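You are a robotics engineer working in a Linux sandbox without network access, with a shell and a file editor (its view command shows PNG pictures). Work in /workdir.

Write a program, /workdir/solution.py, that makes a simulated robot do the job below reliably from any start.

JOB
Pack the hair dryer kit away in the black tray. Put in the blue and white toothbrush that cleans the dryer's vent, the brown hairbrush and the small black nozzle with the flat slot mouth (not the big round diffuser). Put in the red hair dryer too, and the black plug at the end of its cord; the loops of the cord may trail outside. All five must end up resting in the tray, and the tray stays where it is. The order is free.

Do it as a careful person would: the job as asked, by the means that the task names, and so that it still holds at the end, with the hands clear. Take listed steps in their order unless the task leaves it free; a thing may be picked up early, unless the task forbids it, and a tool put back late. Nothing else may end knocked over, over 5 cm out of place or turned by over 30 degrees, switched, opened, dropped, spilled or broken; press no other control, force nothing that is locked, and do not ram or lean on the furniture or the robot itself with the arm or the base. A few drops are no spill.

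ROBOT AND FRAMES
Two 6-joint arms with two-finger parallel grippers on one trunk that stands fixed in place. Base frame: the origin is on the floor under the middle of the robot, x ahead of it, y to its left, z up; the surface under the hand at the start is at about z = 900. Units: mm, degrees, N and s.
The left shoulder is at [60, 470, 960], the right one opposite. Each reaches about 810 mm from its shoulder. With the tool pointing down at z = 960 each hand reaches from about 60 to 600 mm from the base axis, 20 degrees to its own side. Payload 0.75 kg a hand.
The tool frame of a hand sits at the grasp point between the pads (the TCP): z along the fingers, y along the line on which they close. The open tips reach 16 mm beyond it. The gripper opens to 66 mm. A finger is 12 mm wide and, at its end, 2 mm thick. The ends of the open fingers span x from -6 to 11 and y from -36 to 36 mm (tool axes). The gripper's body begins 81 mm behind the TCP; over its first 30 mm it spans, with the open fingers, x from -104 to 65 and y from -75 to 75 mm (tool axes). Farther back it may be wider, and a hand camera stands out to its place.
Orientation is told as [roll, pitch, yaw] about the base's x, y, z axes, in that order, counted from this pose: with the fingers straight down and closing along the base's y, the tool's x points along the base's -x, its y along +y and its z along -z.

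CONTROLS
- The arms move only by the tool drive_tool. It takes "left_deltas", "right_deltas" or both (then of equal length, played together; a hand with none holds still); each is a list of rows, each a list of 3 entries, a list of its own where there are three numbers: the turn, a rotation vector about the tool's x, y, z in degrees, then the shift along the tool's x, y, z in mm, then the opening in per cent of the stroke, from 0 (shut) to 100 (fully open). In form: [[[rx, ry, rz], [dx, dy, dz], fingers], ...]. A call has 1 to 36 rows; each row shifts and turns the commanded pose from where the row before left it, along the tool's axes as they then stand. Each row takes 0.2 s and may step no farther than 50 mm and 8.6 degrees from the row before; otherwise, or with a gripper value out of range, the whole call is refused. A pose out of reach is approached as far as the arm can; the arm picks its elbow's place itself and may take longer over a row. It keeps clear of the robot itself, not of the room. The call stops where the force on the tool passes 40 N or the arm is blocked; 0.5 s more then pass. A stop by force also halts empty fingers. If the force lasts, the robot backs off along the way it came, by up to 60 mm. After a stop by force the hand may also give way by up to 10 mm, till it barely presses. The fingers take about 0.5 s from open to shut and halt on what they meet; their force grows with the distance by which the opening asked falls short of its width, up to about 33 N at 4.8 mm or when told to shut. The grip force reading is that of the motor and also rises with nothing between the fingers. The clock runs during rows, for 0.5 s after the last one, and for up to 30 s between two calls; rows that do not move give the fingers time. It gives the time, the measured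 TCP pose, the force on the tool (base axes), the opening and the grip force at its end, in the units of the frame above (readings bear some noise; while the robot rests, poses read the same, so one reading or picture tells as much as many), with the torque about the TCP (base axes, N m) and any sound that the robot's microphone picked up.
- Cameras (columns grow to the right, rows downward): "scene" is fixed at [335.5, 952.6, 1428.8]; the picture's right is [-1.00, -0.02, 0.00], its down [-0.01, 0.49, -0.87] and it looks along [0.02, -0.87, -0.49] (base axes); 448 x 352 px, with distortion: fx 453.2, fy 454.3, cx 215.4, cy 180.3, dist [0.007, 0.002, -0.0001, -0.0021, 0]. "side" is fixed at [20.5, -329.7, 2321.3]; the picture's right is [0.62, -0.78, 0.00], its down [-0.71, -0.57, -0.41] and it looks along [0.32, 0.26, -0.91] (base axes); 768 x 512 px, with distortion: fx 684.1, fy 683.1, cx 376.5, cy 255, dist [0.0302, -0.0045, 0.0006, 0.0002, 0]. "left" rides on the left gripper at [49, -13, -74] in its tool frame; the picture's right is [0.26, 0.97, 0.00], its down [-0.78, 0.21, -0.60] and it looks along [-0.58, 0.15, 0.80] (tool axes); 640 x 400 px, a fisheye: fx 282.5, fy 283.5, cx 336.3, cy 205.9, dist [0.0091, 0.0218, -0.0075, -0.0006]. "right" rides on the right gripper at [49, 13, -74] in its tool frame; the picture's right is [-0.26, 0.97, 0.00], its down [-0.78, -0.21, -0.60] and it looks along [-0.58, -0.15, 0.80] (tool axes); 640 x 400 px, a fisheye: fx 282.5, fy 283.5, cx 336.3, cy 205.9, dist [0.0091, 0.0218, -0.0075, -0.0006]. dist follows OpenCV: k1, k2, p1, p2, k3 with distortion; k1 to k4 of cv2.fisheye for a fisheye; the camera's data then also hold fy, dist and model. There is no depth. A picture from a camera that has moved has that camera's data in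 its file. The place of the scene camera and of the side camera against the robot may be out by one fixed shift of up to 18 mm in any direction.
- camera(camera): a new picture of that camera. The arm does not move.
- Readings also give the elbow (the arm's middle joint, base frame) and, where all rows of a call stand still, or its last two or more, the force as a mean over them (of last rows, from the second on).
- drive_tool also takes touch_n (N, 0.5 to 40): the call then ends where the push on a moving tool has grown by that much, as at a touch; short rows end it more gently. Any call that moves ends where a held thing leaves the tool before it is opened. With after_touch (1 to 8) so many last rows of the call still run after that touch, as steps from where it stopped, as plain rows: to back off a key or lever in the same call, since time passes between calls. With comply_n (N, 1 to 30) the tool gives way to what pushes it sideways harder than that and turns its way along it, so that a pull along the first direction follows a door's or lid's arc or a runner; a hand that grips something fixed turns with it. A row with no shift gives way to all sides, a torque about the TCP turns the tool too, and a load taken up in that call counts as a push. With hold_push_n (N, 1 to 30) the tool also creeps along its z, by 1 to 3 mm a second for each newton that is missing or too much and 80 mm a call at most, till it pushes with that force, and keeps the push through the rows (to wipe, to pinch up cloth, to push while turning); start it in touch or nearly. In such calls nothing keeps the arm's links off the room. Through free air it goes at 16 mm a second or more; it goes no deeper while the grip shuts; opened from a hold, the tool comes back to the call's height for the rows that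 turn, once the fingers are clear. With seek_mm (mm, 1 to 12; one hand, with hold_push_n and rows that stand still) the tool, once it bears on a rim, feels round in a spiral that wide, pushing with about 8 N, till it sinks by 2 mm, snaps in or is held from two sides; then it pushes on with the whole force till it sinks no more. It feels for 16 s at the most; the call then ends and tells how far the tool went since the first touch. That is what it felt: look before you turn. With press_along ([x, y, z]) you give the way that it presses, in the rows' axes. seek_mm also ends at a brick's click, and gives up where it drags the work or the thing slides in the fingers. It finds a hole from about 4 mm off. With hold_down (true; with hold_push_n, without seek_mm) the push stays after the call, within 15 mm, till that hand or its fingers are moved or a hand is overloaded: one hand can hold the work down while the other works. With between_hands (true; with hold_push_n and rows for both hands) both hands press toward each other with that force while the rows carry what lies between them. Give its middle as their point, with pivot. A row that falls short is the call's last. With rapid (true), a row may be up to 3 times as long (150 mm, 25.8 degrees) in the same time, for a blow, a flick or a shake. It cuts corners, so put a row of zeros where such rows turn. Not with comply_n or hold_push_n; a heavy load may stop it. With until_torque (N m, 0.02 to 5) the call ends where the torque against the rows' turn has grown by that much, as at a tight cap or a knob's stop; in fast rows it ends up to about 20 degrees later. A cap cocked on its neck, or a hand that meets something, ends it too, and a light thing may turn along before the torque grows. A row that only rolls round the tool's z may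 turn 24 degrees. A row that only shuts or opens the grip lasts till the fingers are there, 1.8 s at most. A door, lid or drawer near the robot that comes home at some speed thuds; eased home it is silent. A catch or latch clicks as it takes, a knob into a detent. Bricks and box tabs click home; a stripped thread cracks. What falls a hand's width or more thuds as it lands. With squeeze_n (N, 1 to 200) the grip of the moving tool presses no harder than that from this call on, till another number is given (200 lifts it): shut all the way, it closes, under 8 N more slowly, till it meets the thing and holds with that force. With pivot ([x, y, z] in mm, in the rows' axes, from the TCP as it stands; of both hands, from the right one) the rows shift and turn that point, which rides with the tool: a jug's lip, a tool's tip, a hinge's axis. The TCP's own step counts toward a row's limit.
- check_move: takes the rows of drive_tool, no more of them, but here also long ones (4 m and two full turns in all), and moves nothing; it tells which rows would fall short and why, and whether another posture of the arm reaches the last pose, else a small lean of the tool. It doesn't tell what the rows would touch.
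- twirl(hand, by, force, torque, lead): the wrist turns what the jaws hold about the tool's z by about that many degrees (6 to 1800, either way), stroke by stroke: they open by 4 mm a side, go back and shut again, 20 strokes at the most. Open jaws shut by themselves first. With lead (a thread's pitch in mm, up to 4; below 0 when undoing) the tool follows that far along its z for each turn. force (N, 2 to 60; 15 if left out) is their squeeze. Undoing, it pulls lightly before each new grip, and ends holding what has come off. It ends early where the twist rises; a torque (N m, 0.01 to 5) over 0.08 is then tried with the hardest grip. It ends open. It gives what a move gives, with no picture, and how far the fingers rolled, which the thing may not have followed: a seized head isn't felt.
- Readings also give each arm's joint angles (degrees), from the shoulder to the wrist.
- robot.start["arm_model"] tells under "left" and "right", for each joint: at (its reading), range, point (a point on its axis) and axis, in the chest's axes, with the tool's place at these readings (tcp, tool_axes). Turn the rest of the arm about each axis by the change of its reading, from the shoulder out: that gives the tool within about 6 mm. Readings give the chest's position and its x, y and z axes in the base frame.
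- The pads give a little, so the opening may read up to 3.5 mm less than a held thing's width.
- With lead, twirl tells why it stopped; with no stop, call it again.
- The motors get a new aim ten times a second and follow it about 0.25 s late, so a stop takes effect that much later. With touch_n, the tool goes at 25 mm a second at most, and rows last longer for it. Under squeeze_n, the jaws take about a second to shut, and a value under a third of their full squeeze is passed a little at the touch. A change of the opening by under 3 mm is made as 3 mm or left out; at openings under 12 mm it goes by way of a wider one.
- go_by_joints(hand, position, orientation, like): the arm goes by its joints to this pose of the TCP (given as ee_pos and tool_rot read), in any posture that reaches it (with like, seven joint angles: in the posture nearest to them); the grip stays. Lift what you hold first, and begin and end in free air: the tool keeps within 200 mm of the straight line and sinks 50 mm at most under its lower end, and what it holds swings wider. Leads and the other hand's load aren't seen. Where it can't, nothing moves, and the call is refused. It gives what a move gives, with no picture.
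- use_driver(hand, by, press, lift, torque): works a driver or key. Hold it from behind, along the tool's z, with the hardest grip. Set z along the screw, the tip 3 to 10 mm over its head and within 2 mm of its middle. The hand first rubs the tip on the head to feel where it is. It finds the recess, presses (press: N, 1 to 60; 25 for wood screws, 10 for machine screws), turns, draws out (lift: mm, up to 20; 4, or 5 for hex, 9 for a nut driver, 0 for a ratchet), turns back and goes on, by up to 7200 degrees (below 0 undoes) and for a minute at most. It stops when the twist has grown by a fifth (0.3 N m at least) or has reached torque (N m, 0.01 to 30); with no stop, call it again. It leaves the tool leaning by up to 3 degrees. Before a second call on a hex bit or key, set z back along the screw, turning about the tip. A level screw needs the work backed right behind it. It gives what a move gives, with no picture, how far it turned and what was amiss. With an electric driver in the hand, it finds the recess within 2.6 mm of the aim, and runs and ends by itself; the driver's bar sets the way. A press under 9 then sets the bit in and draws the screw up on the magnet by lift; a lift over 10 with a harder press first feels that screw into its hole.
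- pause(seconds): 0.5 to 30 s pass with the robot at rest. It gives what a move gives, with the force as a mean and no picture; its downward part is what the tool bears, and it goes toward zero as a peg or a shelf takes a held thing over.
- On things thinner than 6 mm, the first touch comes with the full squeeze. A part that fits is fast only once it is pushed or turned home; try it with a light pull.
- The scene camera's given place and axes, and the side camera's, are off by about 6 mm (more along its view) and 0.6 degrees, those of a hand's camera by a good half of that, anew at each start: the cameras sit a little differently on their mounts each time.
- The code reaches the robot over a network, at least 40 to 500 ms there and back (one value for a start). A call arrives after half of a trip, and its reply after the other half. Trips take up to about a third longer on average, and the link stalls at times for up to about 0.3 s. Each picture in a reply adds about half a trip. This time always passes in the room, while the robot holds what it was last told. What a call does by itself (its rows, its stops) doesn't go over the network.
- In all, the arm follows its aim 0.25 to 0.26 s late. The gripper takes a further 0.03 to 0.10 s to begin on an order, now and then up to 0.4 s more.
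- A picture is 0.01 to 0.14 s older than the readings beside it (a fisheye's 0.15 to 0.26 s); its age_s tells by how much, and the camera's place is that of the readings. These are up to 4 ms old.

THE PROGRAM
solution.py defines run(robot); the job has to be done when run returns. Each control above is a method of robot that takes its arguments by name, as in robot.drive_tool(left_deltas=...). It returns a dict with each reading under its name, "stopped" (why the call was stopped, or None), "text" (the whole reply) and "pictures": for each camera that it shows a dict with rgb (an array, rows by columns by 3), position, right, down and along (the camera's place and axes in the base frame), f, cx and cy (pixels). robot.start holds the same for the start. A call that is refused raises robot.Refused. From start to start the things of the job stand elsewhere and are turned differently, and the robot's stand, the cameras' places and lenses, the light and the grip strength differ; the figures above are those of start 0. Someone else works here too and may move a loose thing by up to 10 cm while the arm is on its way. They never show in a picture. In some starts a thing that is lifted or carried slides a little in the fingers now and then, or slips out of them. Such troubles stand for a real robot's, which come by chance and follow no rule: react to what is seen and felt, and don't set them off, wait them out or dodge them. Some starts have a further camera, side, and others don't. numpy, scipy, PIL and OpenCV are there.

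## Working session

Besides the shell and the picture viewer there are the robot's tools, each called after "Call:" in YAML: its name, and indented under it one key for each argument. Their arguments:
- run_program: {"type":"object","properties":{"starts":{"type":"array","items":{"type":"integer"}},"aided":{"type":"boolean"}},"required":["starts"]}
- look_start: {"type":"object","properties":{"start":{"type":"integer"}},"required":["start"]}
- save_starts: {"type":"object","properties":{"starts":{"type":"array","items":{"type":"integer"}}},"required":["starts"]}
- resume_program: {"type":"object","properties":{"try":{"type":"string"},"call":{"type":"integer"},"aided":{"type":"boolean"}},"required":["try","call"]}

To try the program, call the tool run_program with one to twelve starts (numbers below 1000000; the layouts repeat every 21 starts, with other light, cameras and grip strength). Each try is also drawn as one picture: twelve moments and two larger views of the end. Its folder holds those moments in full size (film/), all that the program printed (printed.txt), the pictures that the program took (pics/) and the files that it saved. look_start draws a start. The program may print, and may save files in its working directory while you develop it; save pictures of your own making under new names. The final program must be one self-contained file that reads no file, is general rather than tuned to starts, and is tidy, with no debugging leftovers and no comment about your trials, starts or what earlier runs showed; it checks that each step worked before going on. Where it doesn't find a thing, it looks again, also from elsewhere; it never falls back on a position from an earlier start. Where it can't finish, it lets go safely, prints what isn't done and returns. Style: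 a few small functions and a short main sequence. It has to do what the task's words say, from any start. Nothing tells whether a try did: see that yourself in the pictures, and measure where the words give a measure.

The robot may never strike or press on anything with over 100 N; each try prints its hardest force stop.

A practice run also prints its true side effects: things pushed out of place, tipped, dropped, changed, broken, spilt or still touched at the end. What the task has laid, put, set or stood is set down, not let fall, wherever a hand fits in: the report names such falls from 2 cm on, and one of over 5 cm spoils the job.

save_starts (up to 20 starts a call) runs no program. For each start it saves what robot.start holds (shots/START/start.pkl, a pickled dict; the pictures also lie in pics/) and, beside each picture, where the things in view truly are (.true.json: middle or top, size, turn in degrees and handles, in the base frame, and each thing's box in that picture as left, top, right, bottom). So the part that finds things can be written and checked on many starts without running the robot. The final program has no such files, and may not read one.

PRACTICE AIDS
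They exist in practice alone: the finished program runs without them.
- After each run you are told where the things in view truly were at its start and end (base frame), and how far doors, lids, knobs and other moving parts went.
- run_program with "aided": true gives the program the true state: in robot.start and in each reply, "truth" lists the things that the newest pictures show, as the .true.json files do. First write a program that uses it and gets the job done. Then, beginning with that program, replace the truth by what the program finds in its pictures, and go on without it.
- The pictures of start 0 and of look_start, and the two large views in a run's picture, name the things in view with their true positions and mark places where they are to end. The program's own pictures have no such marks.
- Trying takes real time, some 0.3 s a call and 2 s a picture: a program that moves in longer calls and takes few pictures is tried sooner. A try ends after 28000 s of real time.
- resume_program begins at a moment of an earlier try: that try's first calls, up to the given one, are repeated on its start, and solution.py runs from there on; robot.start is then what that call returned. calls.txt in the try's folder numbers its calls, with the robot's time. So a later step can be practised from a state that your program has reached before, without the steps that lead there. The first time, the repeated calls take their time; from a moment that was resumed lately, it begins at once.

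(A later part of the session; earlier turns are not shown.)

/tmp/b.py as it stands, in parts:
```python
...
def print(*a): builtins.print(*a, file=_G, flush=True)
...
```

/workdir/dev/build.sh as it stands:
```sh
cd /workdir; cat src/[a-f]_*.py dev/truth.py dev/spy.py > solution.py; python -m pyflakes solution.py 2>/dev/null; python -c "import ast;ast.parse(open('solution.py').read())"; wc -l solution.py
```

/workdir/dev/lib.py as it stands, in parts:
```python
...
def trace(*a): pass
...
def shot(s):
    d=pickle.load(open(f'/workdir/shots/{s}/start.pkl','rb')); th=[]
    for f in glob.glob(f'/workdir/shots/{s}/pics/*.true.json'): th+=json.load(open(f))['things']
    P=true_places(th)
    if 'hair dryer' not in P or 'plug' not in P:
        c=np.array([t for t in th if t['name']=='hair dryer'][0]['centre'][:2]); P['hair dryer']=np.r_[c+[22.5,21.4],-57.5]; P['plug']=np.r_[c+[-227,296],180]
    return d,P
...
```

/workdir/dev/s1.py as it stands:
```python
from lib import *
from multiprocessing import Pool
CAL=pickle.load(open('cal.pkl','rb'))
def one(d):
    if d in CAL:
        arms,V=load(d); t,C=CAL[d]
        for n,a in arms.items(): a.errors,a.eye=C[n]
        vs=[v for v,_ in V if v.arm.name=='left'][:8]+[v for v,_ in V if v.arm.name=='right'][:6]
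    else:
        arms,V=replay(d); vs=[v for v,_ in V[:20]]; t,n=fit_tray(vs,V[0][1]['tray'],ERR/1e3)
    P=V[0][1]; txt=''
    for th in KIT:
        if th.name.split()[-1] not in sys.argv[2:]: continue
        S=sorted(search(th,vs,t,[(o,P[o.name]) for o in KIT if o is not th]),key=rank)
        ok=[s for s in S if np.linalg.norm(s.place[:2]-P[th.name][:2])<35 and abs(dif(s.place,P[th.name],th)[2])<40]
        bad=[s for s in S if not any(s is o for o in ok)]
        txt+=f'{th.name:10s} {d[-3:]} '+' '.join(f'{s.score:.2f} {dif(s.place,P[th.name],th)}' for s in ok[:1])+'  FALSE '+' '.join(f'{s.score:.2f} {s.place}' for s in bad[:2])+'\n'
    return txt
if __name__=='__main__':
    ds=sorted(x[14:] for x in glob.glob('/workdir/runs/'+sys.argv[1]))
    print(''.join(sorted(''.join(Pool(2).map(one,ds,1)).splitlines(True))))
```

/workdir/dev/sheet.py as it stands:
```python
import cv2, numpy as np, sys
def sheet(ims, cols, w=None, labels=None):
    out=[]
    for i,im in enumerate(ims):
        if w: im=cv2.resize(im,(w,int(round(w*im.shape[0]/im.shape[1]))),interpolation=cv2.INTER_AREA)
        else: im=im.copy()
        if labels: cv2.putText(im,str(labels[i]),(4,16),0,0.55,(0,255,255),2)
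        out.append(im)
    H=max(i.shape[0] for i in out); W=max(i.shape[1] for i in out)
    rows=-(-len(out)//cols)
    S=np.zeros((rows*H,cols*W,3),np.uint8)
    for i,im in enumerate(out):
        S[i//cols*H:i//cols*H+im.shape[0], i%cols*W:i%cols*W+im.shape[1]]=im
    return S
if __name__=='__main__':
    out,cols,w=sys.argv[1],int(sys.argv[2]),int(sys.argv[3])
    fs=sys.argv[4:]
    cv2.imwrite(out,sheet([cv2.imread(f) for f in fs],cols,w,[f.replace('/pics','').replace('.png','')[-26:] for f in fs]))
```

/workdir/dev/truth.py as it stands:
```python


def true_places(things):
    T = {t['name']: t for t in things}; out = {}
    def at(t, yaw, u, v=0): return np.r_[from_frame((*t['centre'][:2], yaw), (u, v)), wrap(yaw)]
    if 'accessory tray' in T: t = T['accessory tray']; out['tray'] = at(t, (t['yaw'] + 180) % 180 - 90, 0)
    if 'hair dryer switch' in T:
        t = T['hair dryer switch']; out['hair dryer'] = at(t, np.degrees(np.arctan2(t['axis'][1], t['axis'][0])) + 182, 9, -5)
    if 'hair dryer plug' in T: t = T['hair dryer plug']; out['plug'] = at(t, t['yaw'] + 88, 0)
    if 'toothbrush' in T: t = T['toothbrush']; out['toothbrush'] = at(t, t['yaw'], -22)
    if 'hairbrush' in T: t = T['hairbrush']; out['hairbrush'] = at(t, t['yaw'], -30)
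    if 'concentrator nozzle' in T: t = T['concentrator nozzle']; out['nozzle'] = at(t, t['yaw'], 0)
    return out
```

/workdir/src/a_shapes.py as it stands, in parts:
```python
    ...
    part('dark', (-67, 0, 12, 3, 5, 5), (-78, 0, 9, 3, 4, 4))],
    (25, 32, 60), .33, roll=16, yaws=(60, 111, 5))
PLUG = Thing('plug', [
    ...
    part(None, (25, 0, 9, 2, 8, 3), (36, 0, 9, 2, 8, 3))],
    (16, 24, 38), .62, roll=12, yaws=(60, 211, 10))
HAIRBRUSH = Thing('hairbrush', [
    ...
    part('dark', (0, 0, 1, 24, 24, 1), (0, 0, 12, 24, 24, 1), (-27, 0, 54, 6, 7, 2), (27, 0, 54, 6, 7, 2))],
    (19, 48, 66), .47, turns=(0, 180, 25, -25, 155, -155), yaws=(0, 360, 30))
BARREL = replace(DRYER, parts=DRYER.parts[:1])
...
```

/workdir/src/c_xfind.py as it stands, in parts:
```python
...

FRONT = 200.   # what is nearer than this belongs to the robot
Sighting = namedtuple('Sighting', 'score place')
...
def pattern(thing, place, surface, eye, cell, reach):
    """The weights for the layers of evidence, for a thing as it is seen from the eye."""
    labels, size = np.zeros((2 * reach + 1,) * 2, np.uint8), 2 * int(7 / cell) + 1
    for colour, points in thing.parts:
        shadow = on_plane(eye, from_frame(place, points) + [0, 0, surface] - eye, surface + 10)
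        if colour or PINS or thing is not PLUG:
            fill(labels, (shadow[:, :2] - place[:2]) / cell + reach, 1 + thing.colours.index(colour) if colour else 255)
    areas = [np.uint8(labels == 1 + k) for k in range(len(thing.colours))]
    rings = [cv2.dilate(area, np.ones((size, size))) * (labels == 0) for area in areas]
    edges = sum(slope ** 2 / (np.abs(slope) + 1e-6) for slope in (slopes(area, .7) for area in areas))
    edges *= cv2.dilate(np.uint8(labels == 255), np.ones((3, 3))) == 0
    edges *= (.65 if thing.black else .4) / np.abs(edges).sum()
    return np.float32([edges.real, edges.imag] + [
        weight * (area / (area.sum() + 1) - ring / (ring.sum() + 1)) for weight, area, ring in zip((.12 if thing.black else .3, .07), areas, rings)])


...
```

```bash
cd /workdir; sed -i 's/(.65 if thing.black else .4)/(.55 if thing.black else .4)/; s/(.12 if thing.black else .3, .07)/(.2 if thing.black else .3, .07)/; s/^FRONT = 200\./FRONT = 240./' src/c_xfind.py; cd dev; export OMP_NUM_THREADS=1; time python s1.py '01*' plug nozzle toothbrush hairbrush; python - <<'EOF'
from lib import *
for s in range(21):
    d,P=shot(s); print(s,*[f'{k[:6]} {np.int32(v)}' for k,v in sorted(P.items())])
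EOF
```

```text
hairbrush  105 0.51 [ 15.4 -10.8   0. ]  FALSE 0.22 [318.1 106.3  88. ] 0.21 [293. 438. 174.]
hairbrush  108 0.69 [-3.1  0.1  1. ]  FALSE 0.21 [ 321.  360. -138.] 0.17 [ 503.  465. -150.]
hairbrush  109 0.77 [ 3.4 -1.4  0. ]  FALSE 0.31 [462.5 358.5  76. ] 0.26 [514. 540.  60.]
hairbrush  113 0.64 [ -7.9 -12.    1. ]  FALSE 0.33 [587.  348.5  96. ] 0.26 [579.5 522.   72. ]
hairbrush  114 0.82 [-5.   7.6  1. ]  FALSE 0.27 [525.5 416.  174. ] 0.21 [ 480.5  -30.  -180. ]
hairbrush  116 0.58 [-0.2 -4.6 -1. ]  FALSE 0.26 [ 379.   461.5 -172. ] 0.24 [ 544.  533. -156.]
hairbrush  121 0.55 [ 0.3 -1.5 -2. ]  FALSE 0.22 [503.2 -93.3   4. ] 0.21 [506.5 -92.    4. ]
hairbrush  123 0.68 [-4.4 -2.3  1. ]  FALSE 0.25 [406. 504. -90.] 0.22 [432.   8. 176.]
hairbrush  rt2 0.88 [-14.   -7.1   0. ]  FALSE 0.36 [437.5 490.  130. ] 0.17 [556.  -99.5  22. ]
hairbrush  rt6 0.79 [-0.3  1.5  2. ]  FALSE 0.34 [484.  450.5 -40. ] 0.19 [ 629.5 -246.5  -50. ]
nozzle     105 0.58 [ 3.  13.1 -2. ]  FALSE 0.31 [736.5 660.   62. ] 0.31 [ 736.5  660.  -118. ]
nozzle     108 0.72 [ 0.2 -0.7  1. ]  FALSE 0.35 [720. 602.  44.] 0.35 [ 720.  602. -136.]
nozzle     109 0.76 [-2.  -3.5 -2. ]  FALSE 0.34 [774. 639.  48.] 0.34 [ 774.  639. -132.]
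nozzle     113 0.63 [ 3.  -4.4  4. ]  FALSE 0.43 [ 249. -462.    0.] 0.43 [ 249. -462. -180.]
nozzle     114 0.54 [ 6.4 -1.  -5. ]  FALSE 0.43 [ 252.5 -460.     6. ] 0.43 [ 252.5 -460.  -174. ]
nozzle     116 0.73 [ 4.4  3.  -1. ]  FALSE 0.44 [ 240.  -458.5   -2. ] 0.44 [ 240.  -458.5  178. ]
nozzle     121 0.70 [ 4.  -0.8 -1. ]  FALSE 0.44 [ 852.  -316.5   18. ] 0.43 [ 846.5 -317.  -170. ]
nozzle     123 0.67 [ 0.3 -1.1  1. ]  FALSE 0.39 [ 246. -459.    0.] 0.39 [ 245. -460. -178.]
nozzle     rt2 0.76 [-9.2  0.5  1. ]  FALSE 0.39 [758.5 -42.5   4. ] 0.39 [ 758.5  -42.5 -176. ]
nozzle     rt6 0.80 [-1.5  0.1  0. ]  FALSE 0.34 [772.5 695.   48. ] 0.34 [ 772.5  695.  -132. ]
plug       105 0.68 [-13.   10.5   2. ]  FALSE 0.38 [ 511.  -131.5  108. ] 0.32 [ 441. -212. -180.]
plug       108 0.79 [-5.5 -1.5  2. ]  FALSE 0.44 [ 244. -174.   98.] 0.39 [ 244. -183. -100.]
plug       109 0.72 [0.5 2.  0. ]  FALSE 0.41 [ 548. -175.  108.] 0.38 [ 482.5 -254.5 -176. ]
plug       113 0.70 [-12.5  -7.    2. ]  FALSE 0.38 [344.8 247.3  80. ] 0.38 [345. 248.  82.]
plug       114 0.72 [-8.5 -7.5  4. ]  FALSE 0.40 [ 560.  -164.5  108. ] 0.33 [344.9 198.8  78. ]
plug       116 0.68 [-6.5  5.   0. ]  FALSE 0.42 [ 240.5 -484.5   68. ] 0.40 [ 493. -265.  -40.]
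plug       121 0.69 [0.  2.5 2. ]  FALSE 0.42 [ 429.  -302.5 -172. ] 0.41 [ 477.5 -300.    16. ]
plug       123 0.72 [-8. -2.  2.]  FALSE 0.37 [ 447.5 -255.   -38. ] 0.33 [ 454.5 -196.     2. ]
plug       rt2 0.83 [-0.5 -3.5  2. ]  FALSE 0.40 [ 443. -299. -172.] 0.39 [285.5 147.   80. ]
plug       rt6 0.77 [-1.   0.5  2. ]  FALSE 0.41 [ 550.5 -184.5 -110. ] 0.36 [ 483.5 -201.  -180. ]
toothbrush 105 0.68 [12.5 -4.7  0. ]  FALSE 0.64 [524.  333.5 162. ] 0.20 [ 255.5 -419.    88. ]
toothbrush 108 0.66 [-8.8  0.3  1. ]  FALSE 0.58 [573.5 367.  100. ] 0.16 [675.7 165.5 174. ]
toothbrush 109 0.67 [-7.8 -2.2 -1. ]  FALSE 0.63 [ 536.   258.5 -154. ] 0.23 [485. -69.   2.]
toothbrush 113 0.69 [-3.6 11.1  3. ]  FALSE 0.63 [ 525.  305. -168.] 0.21 [329.  166.5 -88. ]
toothbrush 114 0.37 [-12.1  -8.8   2. ]  FALSE 0.35 [703. 293.   6.] 0.23 [ 283. -107.   78.]
toothbrush 116 0.62 [ 2.1 -2.3  1. ]  FALSE 0.57 [598. 324. 170.] 0.29 [262.5 -68.   92. ]
toothbrush 121 0.61 [-6.5  2.5  1. ]  FALSE 0.57 [523.5 207.5  -8. ] 0.26 [ 300.  -104.5  -14. ]
toothbrush 123 0.74 [-9.9 -3.7  1. ]  FALSE 0.68 [659.5 325.5  -2. ] 0.23 [401.8 275.3   0. ]
toothbrush rt2 0.70 [-10.7   6.2  -1. ]  FALSE 0.68 [ 496.  232. -178.] 0.21 [ 240.  -159.5  -88. ]
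toothbrush rt6 0.64 [-5.7 -1.2  2. ]  FALSE 0.60 [544.5 350.  164. ] 0.21 [ 625.   270.5 -180. ]

0 hair d [ 620 -311  -58] hairbr [312 446 -12] nozzle [ 373  330 -122] plug [ 376  -40 -180] toothb [529 336 -18] tray [470 130   0]
1 hair d [ 620 -361  -58] hairbr [444 510 -36] nozzle [364 280 154] plug [ 376  -90 -180] toothb [524 271 -16] tray [470  80   0]
2 hair d [ 622 -414  -57] hairbr [471 454 -56] nozzle [342 232 -19] plug [ 373 -140  180] toothb [522 226   3] tray [470  30   0]
3 hair d [ 622 -414  -57] hairbr [342 373  29] nozzle [ 340  236 -151] plug [ 373 -140  180] toothb [577 340 -81] tray [470  30   0]
4 hair d [ 672 -364  -57] hairbr [ 509  526 -106] nozzle [419 275   0] plug [423 -90 180] toothb [555 270  27] tray [567  79   1]
5 hair d [ 672 -364  -57] hairbr [476 476 152] nozzle [ 393  263 -174] plug [423 -90 180] toothb [577 277  19] tray [520  80   0]
6 hair d [ 672 -314  -57] hairbr [457 468 150] nozzle [372 344   4] plug [423 -40 180] toothb [563 346 -16] tray [520 130   0]
7 hair d [ 622 -414  -57] hairbr [ 570  391 -156] nozzle [ 293  341 -118] plug [ 373 -140  180] toothb [536 242   8] tray [470  30   0]
8 hair d [ 672 -314  -57] hairbr [593 522 -93] nozzle [ 372  342 -166] plug [423 -40 180] toothb [544 297   9] tray [520 130   0]
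9 hair d [ 672 -364  -57] hairbr [549 409   5] nozzle [404 272 103] plug [423 -90 180] toothb [ 678  280 -172] tray [520  80   0]
10 hair d [ 672 -364  -57] hairbr [360 411  46] nozzle [484 272 120] plug [423 -90 180] toothb [653 263 163] tray [520  80   0]
11 hair d [ 672 -314  -57] hairbr [369 464  23] nozzle [444 331 -83] plug [423 -40 180] toothb [609 324 -11] tray [447 137   1]
12 hair d [ 672 -314  -57] hairbr [499 582 -53] nozzle [369 315 178] plug [423 -40 180] toothb [566 354  11] tray [520 130   0]
13 hair d [ 672 -364  -57] hairbr [550 471 -51] nozzle [406 372 -71] plug [423 -90 180] toothb [563 265 162] tray [520  80   0]
14 hair d [ 622 -414  -57] hairbr [ 489  476 -122] nozzle [292 235 -85] plug [ 373 -140  180] toothb [494 237 -11] tray [470  30   0]
15 hair d [ 672 -314  -57] hairbr [490 487  29] nozzle [ 344  317 -138] plug [423 -40 180] toothb [626 309  14] tray [520 130   0]
16 hair d [ 622 -414  -57] hairbr [499 408 -68] nozzle [ 279  234 -109] plug [ 373 -140  180] toothb [503 212 173] tray [470  30   0]
17 hair d [ 672 -364  -57] hairbr [518 439  -4] nozzle [410 303  -7] plug [423 -90 180] toothb [ 637  294 -154] tray [520  80   0]
18 hair d [ 622 -314  -57] hairbr [402 504 103] nozzle [277 421 139] plug [373 -40 180] toothb [635 322 177] tray [470 130   0]
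19 hair d [ 622 -414  -57] hairbr [391 393  19] nozzle [ 292  237 -157] plug [ 373 -140  180] toothb [ 535  280 -164] tray [470  30   0]
20 hair d [ 622 -314  -57] hairbr [441 493 -39] nozzle [294 344 -60] plug [373 -40 180] toothb [560 313 161] tray [448 129  -1]
real	2m32.362s
user	4m54.505s
sys	0m2.710s
```

```bash
cd /workdir; sed -i 's/(16, 24, 38), .62/(16, 24, 38), .56/; s/(19, 48, 66), .47/(19, 48, 66), .49/; s/(25, 32, 60), .33/(25, 32, 62), .33/' src/a_shapes.py; bash dev/build.sh
```

```text
974 solution.py
```

Call:
run_program:
  starts: [46,50,51,53]
  aided: true

```text
start 46: the program ran to its end; ended at 661 s after 310 calls; force stops 0; side effects: none; picture: runs/012_start46/film.png
truly, at the start (base frame, mm): toothbrush middle [575.0, 280.0, 908.0], turned 27.0 degrees; accessory tray middle [567.0, 79.0, 910.0], turned -89.0 degrees; hairbrush middle [501.0, 498.0, 920.0], turned -106.0 degrees; concentrator nozzle middle [419.0, 275.0, 928.0], turned 0.0 degrees; hair dryer plug middle [426.0, -90.0, 909.0], turned 92.0 degrees; hair dryer middle [650.0, -386.0, 921.0], turned 130.0 degrees; hair dryer cord middle [491.0, -266.0, 905.0]
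truly, at the end (base frame, mm): toothbrush middle [632.0, 179.0, 912.0], turned 3.0 degrees; accessory tray middle [567.0, 79.0, 910.0], turned -89.0 degrees; hairbrush middle [602.0, 123.0, 924.0], turned -17.0 degrees; concentrator nozzle middle [439.0, 152.0, 932.0], turned -3.0 degrees; hair dryer plug middle [488.0, -35.0, 915.0], turned 93.0 degrees; hair dryer middle [602.0, -8.0, 930.0], turned -133.0 degrees; outlet switch middle [696.0, 645.0, 1017.0], turned to -12.0 degrees (shut -12.0, open 12.0); hair dryer cord middle [521.0, -212.0, 909.0]
truly, parts that move: hair dryer switch slides from 0 (shut) to 22 (open) mm: 0 at the start, 0 to 0 on the way, 0 at the end; outlet switch turns from -12 (shut) to 12 (open) degrees: -12 at the start, -12 to -12 on the way, -12 at the end; fan wheel turns from 0 (shut) to 360 (open) degrees: -1.6 at the start, -1.9 to -1.6 on the way, -1.9 at the end
Trying again: the plug is not where it was.
Done: all five things lie in the tray.

start 50: the program ran to its end; ended at 150 s after 64 calls; force stops 0; side effects: none; picture: runs/012_start50/film.png
truly, at the start (base frame, mm): toothbrush middle [566.0, 301.0, 908.0], turned 9.0 degrees; accessory tray middle [520.0, 130.0, 910.0], turned -90.0 degrees; hairbrush middle [592.0, 493.0, 920.0], turned -93.0 degrees; concentrator nozzle middle [372.0, 342.0, 928.0], turned -166.0 degrees; hair dryer plug middle [426.0, -40.0, 909.0], turned 92.0 degrees; hair dryer middle [650.0, -336.0, 921.0], turned 130.0 degrees; hair dryer cord middle [491.0, -216.0, 905.0]
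truly, at the end (base frame, mm): toothbrush middle [566.0, 301.0, 908.0], turned 9.0 degrees; accessory tray middle [520.0, 130.0, 910.0], turned -90.0 degrees; hairbrush middle [592.0, 493.0, 920.0], turned -93.0 degrees; concentrator nozzle middle [372.0, 342.0, 928.0], turned -166.0 degrees; hair dryer plug middle [426.0, -40.0, 909.0], turned 92.0 degrees; hair dryer middle [650.0, -336.0, 921.0], turned 130.0 degrees; hair dryer cord middle [491.0, -216.0, 905.0]; outlet switch middle [696.0, 695.0, 1017.0], turned to -12.0 degrees (shut -12.0, open 12.0)
truly, parts that move: fan wheel turns from 0 (shut) to 360 (open) degrees: 0 at the start, 0 to 0 on the way, 0 at the end; hair dryer switch slides from 0 (shut) to 22 (open) mm: 0 at the start, 0 to 0 on the way, 0 at the end; outlet switch turns from -12 (shut) to 12 (open) degrees: -12 at the start, -12 to -12 on the way, -12 at the end
Trying again: no way to bring the hair dryer into the tray.
Trying again: no way to bring the hair dryer into the tray.
Trying again: no way to bring the hair dryer into the tray.
Trying again: no way to bring the hair dryer into the tray.
Trying again: no way to bring the hair dryer into the tray.
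Trying again: no way to bring the hair dryer into the tray.
Trying again: no way to bring the hair dryer into the tray.
Trying again: no way to bring the hair dryer into the tray.
Trying again: no way to bring the hair dryer into the tray.
Trying again: no way to bring the hair dryer into the tray.
Trying again: no way to bring the hair dryer into the tray.
Trying again: no way to bring the hair dryer into the tray.
Trying again: no way to bring the hair dryer into the tray.
Trying again: no way to bring the hair dryer into the tray.
Trying again: no way to bring the hair dryer into the tray.
Trying again: no way to bring the hair dryer into the tray.
Trying again: no way to bring the hair dryer into the tray.
Trying again: no way to bring the hair dryer into the tray.
Trying again: no way to bring the hair dryer into the tray.
Trying again: no way to bring the hair dryer into the tray.
Trying again: no way to bring the hair dryer into the tray.
Trying again: no way to bring the hair dryer into the tray.
Trying again: no way to bring the hair dryer into the tray.
Trying again: no way to bring the hair dryer into the tray.
Not done: not seen in the tray: hair dryer, plug, hairbrush, toothbrush, nozzle.

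start 51: the program ran to its end; ended at 928 s after 460 calls; force stops 0; side effects: tray was pushed out of place; hairbrush was let fall 3 cm into its place; picture: runs/012_start51/film.png
truly, at the start (base frame, mm): toothbrush middle [657.0, 277.0, 908.0], turned -172.0 degrees; accessory tray middle [520.0, 80.0, 910.0], turned -90.0 degrees; hairbrush middle [579.0, 412.0, 920.0], turned 5.0 degrees; concentrator nozzle middle [404.0, 272.0, 928.0], turned 103.0 degrees; hair dryer plug middle [426.0, -90.0, 909.0], turned 92.0 degrees; hair dryer middle [650.0, -386.0, 921.0], turned 130.0 degrees; hair dryer cord middle [490.0, -266.0, 905.0]; comb middle [450.0, 1000.0, 902.0], turned -90.0 degrees; outlet switch middle [696.0, 645.0, 1017.0], turned to -12.0 degrees (shut -12.0, open 12.0)
truly, at the end (base frame, mm): toothbrush middle [657.0, 277.0, 908.0], turned -172.0 degrees; accessory tray middle [587.0, 93.0, 910.0], turned -110.0 degrees; hairbrush middle [573.0, 362.0, 920.0], turned 5.0 degrees; concentrator nozzle middle [426.0, 295.0, 928.0], turned 167.0 degrees; hair dryer plug middle [394.0, -3.0, 909.0], turned 82.0 degrees; hair dryer middle [578.0, 35.0, 929.0], turned -123.0 degrees; hair dryer cord middle [445.0, -202.0, 907.0]; outlet switch middle [696.0, 645.0, 1017.0], turned to -12.0 degrees (shut -12.0, open 12.0)
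truly, parts that move: outlet switch turns from -12 (shut) to 12 (open) degrees: -12 at the start, -12 to -12 on the way, -12 at the end; hair dryer switch slides from 0 (shut) to 22 (open) mm: 0 at the start, 0 to 0 on the way, 0 at the end; fan wheel turns from 0 (shut) to 360 (open) degrees: -1.4 at the start, -1.4 to 10.7 on the way, 10.7 at the end
Trying again: the hair dryer is not where it was.
Trying again: the hair dryer is not where it was.
Trying again: the hair dryer is not where it was.
Trying again: the hair dryer is not where it was.
Trying again: the hair dryer is not where it was.
Trying again: the hair dryer is not where it was.
Trying again: the hair dryer is not where it was.
Trying again: the hair dryer is not where it was.
Trying again: the hair dryer is not where it was.
Trying again: the hair dryer is not where it was.
Trying again: the hair dryer is not where it was.
Trying again: the hair dryer is not where it was.
Trying again: the hair dryer is not where it was.
Trying again: the hair dryer is not where it was.
Trying again: the plug is not where it was.
Trying again: the plug is not where it was.
Trying again: the left arm stopped: stopped in row 7 (left hand): the held thing left the tool; the commanded pose is now the measured one.
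Trying again: the hair dryer is not where it was.
Not done: not seen in the tray: hair dryer, plug, hairbrush, toothbrush, nozzle.

start 53: the program ran to its end; ended at 627 s after 365 calls; force stops 0; side effects: none; picture: runs/012_start53/film.png
truly, at the start (base frame, mm): toothbrush middle [631.0, 320.0, 908.0], turned -11.0 degrees; accessory tray middle [447.0, 137.0, 910.0], turned 91.0 degrees; hairbrush middle [397.0, 476.0, 920.0], turned 23.0 degrees; concentrator nozzle middle [444.0, 331.0, 928.0], turned -83.0 degrees; hair dryer plug middle [426.0, -40.0, 909.0], turned 92.0 degrees; hair dryer middle [650.0, -336.0, 921.0], turned 130.0 degrees; hair dryer cord middle [491.0, -216.0, 905.0]
truly, at the end (base frame, mm): toothbrush middle [502.0, 235.0, 912.0], turned 2.0 degrees; accessory tray middle [449.0, 138.0, 910.0], turned 91.0 degrees; hairbrush middle [353.0, 130.0, 924.0], turned -58.0 degrees; concentrator nozzle middle [400.0, 189.0, 932.0], turned -152.0 degrees; hair dryer plug middle [328.0, 20.0, 914.0], turned 85.0 degrees; hair dryer middle [520.0, 121.0, 930.0], turned -94.0 degrees; hair dryer cord middle [444.0, -175.0, 910.0]; fan wheel middle [481.0, 174.0, 943.0], turned to 7.4 degrees (shut 0.0, open 360.0); outlet switch middle [696.0, 695.0, 1017.0], turned to -12.0 degrees (shut -12.0, open 12.0)
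truly, parts that move: outlet switch turns from -12 (shut) to 12 (open) degrees: -12 at the start, -12 to -12 on the way, -12 at the end; fan wheel turns from 0 (shut) to 360 (open) degrees: 0 at the start, -0.6 to 7.4 on the way, 7.4 at the end; hair dryer switch slides from 0 (shut) to 22 (open) mm: 0 at the start, 0 to 0 on the way, 0 at the end
Trying again: the plug is not where it was.
Trying again: the fingers met something over the plug.
Trying again: the toothbrush is not where it was.
Done: all five things lie in the tray.
```

```bash
cd /workdir; cat > dev/tr.sh <<'EOF'
grep -v "take\|bring\|look\|width\|height" /workdir/runs/$1/trace.txt | sed 's/\.  */ /g; s/\[ */[/g; s/\.\]/]/g' | cut -c1-${2:-170}
EOF
bash dev/tr.sh 012_start51; bash dev/tr.sh 012_start50 | head -8
```

```text
survey [528 84.1   0.3] 2723 TRUE [520 80 0] [0.3  0.1  0.4 -2.3 -1.2  0.9 -0.3 -0.1  0.2] [50.4  -9.3 -76.5] [-0.3 -0.1  0.3  1.2 -2 1.6  0.3 -0.2 -0.2] [52.1  10.2 -79.
   note hair dryer 0.74 [688 -358 -60] 0.41 [714 -490 126] 0.10 [352 193 -164] TRUE [670 -361 -59]
   note hairbrush 0.76 [547 414 4] 0.31 [730 434 -172] 0.28 [551 412 170] TRUE [549 409 5]
   note toothbrush 0.61 [693 287 -170] 0.59 [705 288 10] 0.27 [434 -58 0] TRUE [679 280 -172]
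   note nozzle 0.75 [408 276 100] 0.75 [408 276 -80] 0.30 [438 -86 -166] TRUE [404 272 103]
   note plug 0.82 [438 -86 -178] 0.42 [560 -164 110] 0.41 [494 -246 -174] TRUE [426 -90 -180]
PLAN hair dryer right 30.7 grasp [0 30 0 35 16] goal [498.6  -6.1  65.3] [-30 -90 65.3]
   note hair dryer 0.58 [688 -364 -60] 0.13 [678 -344 116] TRUE [670 -361 -59]
   note hair dryer 0.47 [684 -358 -56] 0.14 [678 -347 116] TRUE [670 -361 -59]
   note hair dryer 0.45 [684 -360 -60] 0.16 [667 -326 116] TRUE [670 -361 -59]
   tray [0.6 -2.6 -0.3] 265 [0.7 -3 -0.4] 266 TRUE [520 80 0]
   note hair dryer 0.52 [500 -2 66] 0.23 [544 -41 52] 0.09 [478 -9 -128] TRUE [495 -9 68]
PLAN hair dryer right 28.7 grasp [0 22.1  0 35 0 ] goal [508.3  44 60.3] [-20 -40 60.3]
   note hair dryer 0.49 [500 -2 64] 0.19 [558 -41 82] 0.10 [496 -17 -112] TRUE [495 -9 68]
   note hair dryer 0.42 [494 -12 54] 0.30 [529 -48 54] 0.12 [484 -37 -126] TRUE [495 -9 68]
TROUBLE the hair dryer is not where it was
PLAN hair dryer right 35.3 grasp [0 26 0 35 -8] goal [508.3  44 60.3] [-20 -40 60.3]
   note hair dryer 0.52 [502 -5 66] 0.21 [539 -41 90] 0.07 [551 -42 -100] TRUE [495 -9 68]
TROUBLE the hair dryer is not where it was
PLAN hair dryer right 27.3 grasp [0 26 0 35 -8] goal [508.3  44 60.3] [-20 -40 60.3]
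   note hair dryer 0.55 [500 -4 64] 0.19 [543 -41 90] 0.10 [496 -17 -112] TRUE [495 -9 68]
   note hair dryer 0.43 [496 -12 62] 0.23 [553 -51 80] 0.10 [482 -33 -116] TRUE [495 -9 68]
   note hair dryer 0.40 [493 -10 48] 0.25 [487 -42 48] 0.19 [511 17 -120] TRUE [495 -9 68]
TROUBLE the hair dryer is not where it was
PLAN hair dryer right 35.3 grasp [0 26 0 35 -8] goal [508.3  44 60.3] [-20 -40 60.3]
   note hair dryer 0.52 [502 -6 66] 0.24 [543 -41 90] 0.08 [556 -41 -100] TRUE [495 -9 68]
TROUBLE the hair dryer is not where it was
PLAN hair dryer right 28.7 grasp [0 22.1  0 35 0 ] goal [508.3  44 60.3] [-20 -40 60.3]
   note hair dryer 0.50 [498 -3 64] 0.13 [535 -43 100] 0.11 [493 -16 -112] TRUE [495 -9 68]
   note hair dryer 0.41 [494 -11 54] 0.30 [524 -46 52] 0.10 [499 -5 -112] TRUE [495 -9 68]
TROUBLE the hair dryer is not where it was
PLAN hair dryer right 35.3 grasp [0 26 0 35 -8] goal [508.3  44 60.3] [-20 -40 60.3]
   note hair dryer 0.50 [501 -4 66] 0.20 [536 -41 90] 0.08 [497 -12 -122] TRUE [495 -9 68]
TROUBLE the hair dryer is not where it was
PLAN hair dryer right 35.3 grasp [0 26 0 35 -8] goal [508.3  44 60.3] [-20 -40 60.3]
   note hair dryer 0.55 [500 -3 64] 0.22 [537 -42 48] 0.10 [494 -17 -116] TRUE [495 -9 68]
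   note hair dryer 0.40 [493 -16 58] 0.29 [525 -47 54] 0.11 [484 -40 -126] TRUE [495 -9 68]
TROUBLE the hair dryer is not where it was
PLAN hair dryer right 35.3 grasp [0 26 0 35 -8] goal [508.3  44 60.3] [-20 -40 60.3]
   note hair dryer 0.50 [500 -6 66] 0.23 [563 -46 58] 0.10 [587 -44 -138] TRUE [495 -9 68]
TROUBLE the hair dryer is not where it was
PLAN hair dryer right 28.7 grasp [0 22.1  0 35 0 ] goal [508.3  44 60.3] [-20 -40 60.3]
   note hair dryer 0.51 [500 -3 64] 0.19 [549 -46 52] 0.10 [494 -15 -114] TRUE [495 -9 68]
   note hair dryer 0.41 [495 -11 54] 0.31 [530 -50 54] 0.10 [499 -6 -110] TRUE [495 -9 68]
TROUBLE the hair dryer is not where it was
PLAN hair dryer right 35.3 grasp [0 26 0 35 -8] goal [508.3  44 60.3] [-20 -40 60.3]
   note hair dryer 0.54 [500 -6 66] 0.22 [548 -43 94] 0.07 [495 -15 -122] TRUE [495 -9 68]
TROUBLE the hair dryer is not where it was
PLAN hair dryer right 35.9 grasp [0 28.1   0 35 -12 ] goal [498.2  53.9  70.3] [-30 -30 70.3]
   note hair dryer 0.57 [500 -4 64] 0.22 [554 -41 80] 0.09 [498 -18 -110] TRUE [495 -9 68]
   note hair dryer 0.44 [494 -15 62] 0.23 [553 -47 80] 0.10 [483 -33 -114] TRUE [495 -9 68]
   note hair dryer 0.43 [493 -10 50] 0.22 [562 -64 72] 0.18 [507 9 -122] TRUE [495 -9 68]
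TROUBLE the hair dryer is not where it was
PLAN hair dryer right 35.3 grasp [0 26 0 35 -8] goal [508.3  44 60.3] [-20 -40 60.3]
   note hair dryer 0.55 [502 -6 66] 0.24 [539 -41 90] 0.08 [553 -41 -100] TRUE [495 -9 68]
TROUBLE the hair dryer is not where it was
PLAN hair dryer right 28.7 grasp [0 22.1  0 35 0 ] goal [508.3  44 60.3] [-20 -40 60.3]
   note hair dryer 0.49 [499 -4 64] 0.12 [539 -42 90] 0.10 [494 -16 -114] TRUE [495 -9 68]
   note hair dryer 0.41 [495 -12 56] 0.29 [524 -50 52] 0.10 [503 1 -112] TRUE [495 -9 68]
TROUBLE the hair dryer is not where it was
PLAN hair dryer right 27.7 grasp [0 28.1   0 35 -12 ] goal [508.3  44 60.3] [-20 -40 60.3]
   note hair dryer 0.53 [501 -5 66] 0.22 [549 -43 94] 0.07 [554 -41 -100] TRUE [495 -9 68]
TROUBLE the hair dryer is not where it was
PLAN hair dryer right 34.9 grasp [0 26 0 35 8] goal [498.3  43.9  60.3] [-30 -40 60.3]
   note hair dryer 0.52 [500 -5 64] 0.16 [542 -41 98] 0.11 [494 -16 -112] TRUE [495 -9 68]
   note hair dryer 0.42 [497 -6 64] 0.31 [526 -42 50] 0.12 [484 -36 -122] TRUE [495 -9 68]
   tray [0.5 -2.1 -0.2] 290 [0.5 -2.8 -0.3] 288 TRUE [520 80 0]
   note hair dryer 0.54 [498 41 60] 0.12 [490 27 -116] TRUE [494 37 64]
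PLAN plug right 22.1 grasp [0 21.9   0 10 -12 ] goal [418.4  13.5 110.3] [-110 -70 110.3]
   note plug 0.49 [388 -68 -168] 0.26 [394 -66 28] TRUE [376 -71 -174]
TROUBLE the plug is not where it was
survey [528 83.8   0.4] 2336 TRUE [520 80 0] [0.2  0.1  0.4 -2.2 -1.3  0.8 -0.3 -0.1  0.2] [50.4  -9.2 -76.4] [-0.3 -0.1  0.3  1.2 -2.1  1.7  0.3 -0.2 -0.2] [52 10.2 -79.
   note plug 0.62 [387 -68 -172] 0.41 [498 -287 -20] 0.40 [451 -220 -144] TRUE [376 -71 -174]
PLAN plug right 30.1 grasp [0 23.6 180 35 12 ] goal [408.6  -7 160.4] [-120 -90 160.4]
   note plug 0.55 [380 -70 -168] 0.27 [408 -58 30] TRUE [376 -71 -174]
TROUBLE the plug is not where it was
survey [528.2  83.7   0.4] 2326 TRUE [520 80 0] [0.3  0.1  0.4 -2.3 -1.3  0.8 -0.3 -0.1  0.2] [50.2  -9.3 -76.5] [-0.3 -0 0.3  1.2 -2.1  1.7  0.4 -0.2 -0.2] [52.1  10.1 -
   note plug 0.60 [388 -68 -172] 0.41 [498 -286 -20] 0.41 [450 -220 -144] TRUE [376 -71 -174]
PLAN plug right 24.0 grasp [0 23 180 20 12] goal [408.7   2.9 160.4] [-120 -80 160.4]
   note plug 0.60 [384 -70 -172] 0.27 [404 -62 30] 0.12 [492 -16 48] TRUE [376 -71 -174]
   note plug 0.61 [384 -70 -170] 0.29 [404 -62 30] 0.13 [484 -34 -136] TRUE [376 -71 -174]
   tray [0.2  8.1 -1.5] 14 [60.2  13.1 -16 ] 118 TRUE [587 93 -20]
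   note plug 0.55 [398 -1 174] 0.22 [428 22 -6] 0.20 [477 -71 -106] TRUE [394 -3 170]
PLAN hairbrush left 9.9 grasp [-20 23.3   0 10 -8 ] goal [537.7 163.7 350.4] [10 80 350.4]
   note hairbrush 0.84 [552 415 6] 0.26 [550 416 -160] TRUE [549 409 5]
   note hairbrush 0.88 [544 414 6] 0.30 [515 410 -172] TRUE [549 409 5]
   tray [2.3 -6.6 -1.3] 7 [69.5  16.1 -20 ] 177 TRUE [587 93 -20]
   note hairbrush 0.86 [546 365 4] 0.30 [530 364 172] TRUE [543 359 5]
TROUBLE the left arm stopped: stopped in row 7 (left hand): the held thing left the tool; the commanded pose is now the measured one
PLAN hair dryer left 27.1 grasp [0 27.2   0 -5 -16 ] goal [508.9  89 40.4] [-80 -40 40.4]
   note hair dryer 0.32 [539 60 30] 0.16 [408 90 76] 0.07 [527 77 -170] TRUE [549 49 48]
TROUBLE the hair dryer is not where it was
survey [593.6  97.5 -19.2] 2199 TRUE [587 93 -20] [0.3  0 0.5 -2.2 -1.1  1.1 -0.3 -0.1  0.3] [50.3  -9.2 -76.6] [-0.2 -0 0.3  1.3 -1.9  1.7  0.3 -0.2 -0.2] [52.1  10.2 -8
   note hair dryer 0.46 [553 50 48] 0.31 [653 122 -128] 0.14 [404 28 150] TRUE [549 49 48]
survey [521.7 139.2   1.3] 2457 TRUE [520 130 0] [-1.8 -0.1  0.5  1.3  2 -1.1 -0.2  0.1  0.1] [47.1 -10.6 -70.8] [0.3  0 0.1  1.8 -3.4 -4.5 -0.4 -0.3  0.5] [47.8  12.5 -7
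   note hair dryer 0.54 [686 -298 -60] 0.45 [716 -406 102] 0.12 [470 -50 -16] TRUE [670 -311 -59]
   note hairbrush 0.74 [583 533 -92] 0.32 [577 348 90] 0.28 [584 565 92] TRUE [594 523 -93]
   note toothbrush 0.63 [538 307 10] 0.62 [523 304 -170] 0.23 [456 0 -2] TRUE [544 298 9]
   note nozzle 0.80 [368 348 -164] 0.80 [368 348 18] 0.28 [436 -32 0] TRUE [372 342 -166]
   note plug 0.79 [435 -32 -178] 0.47 [564 -170 -106] 0.36 [343 250 78] TRUE [426 -40 -180]
```

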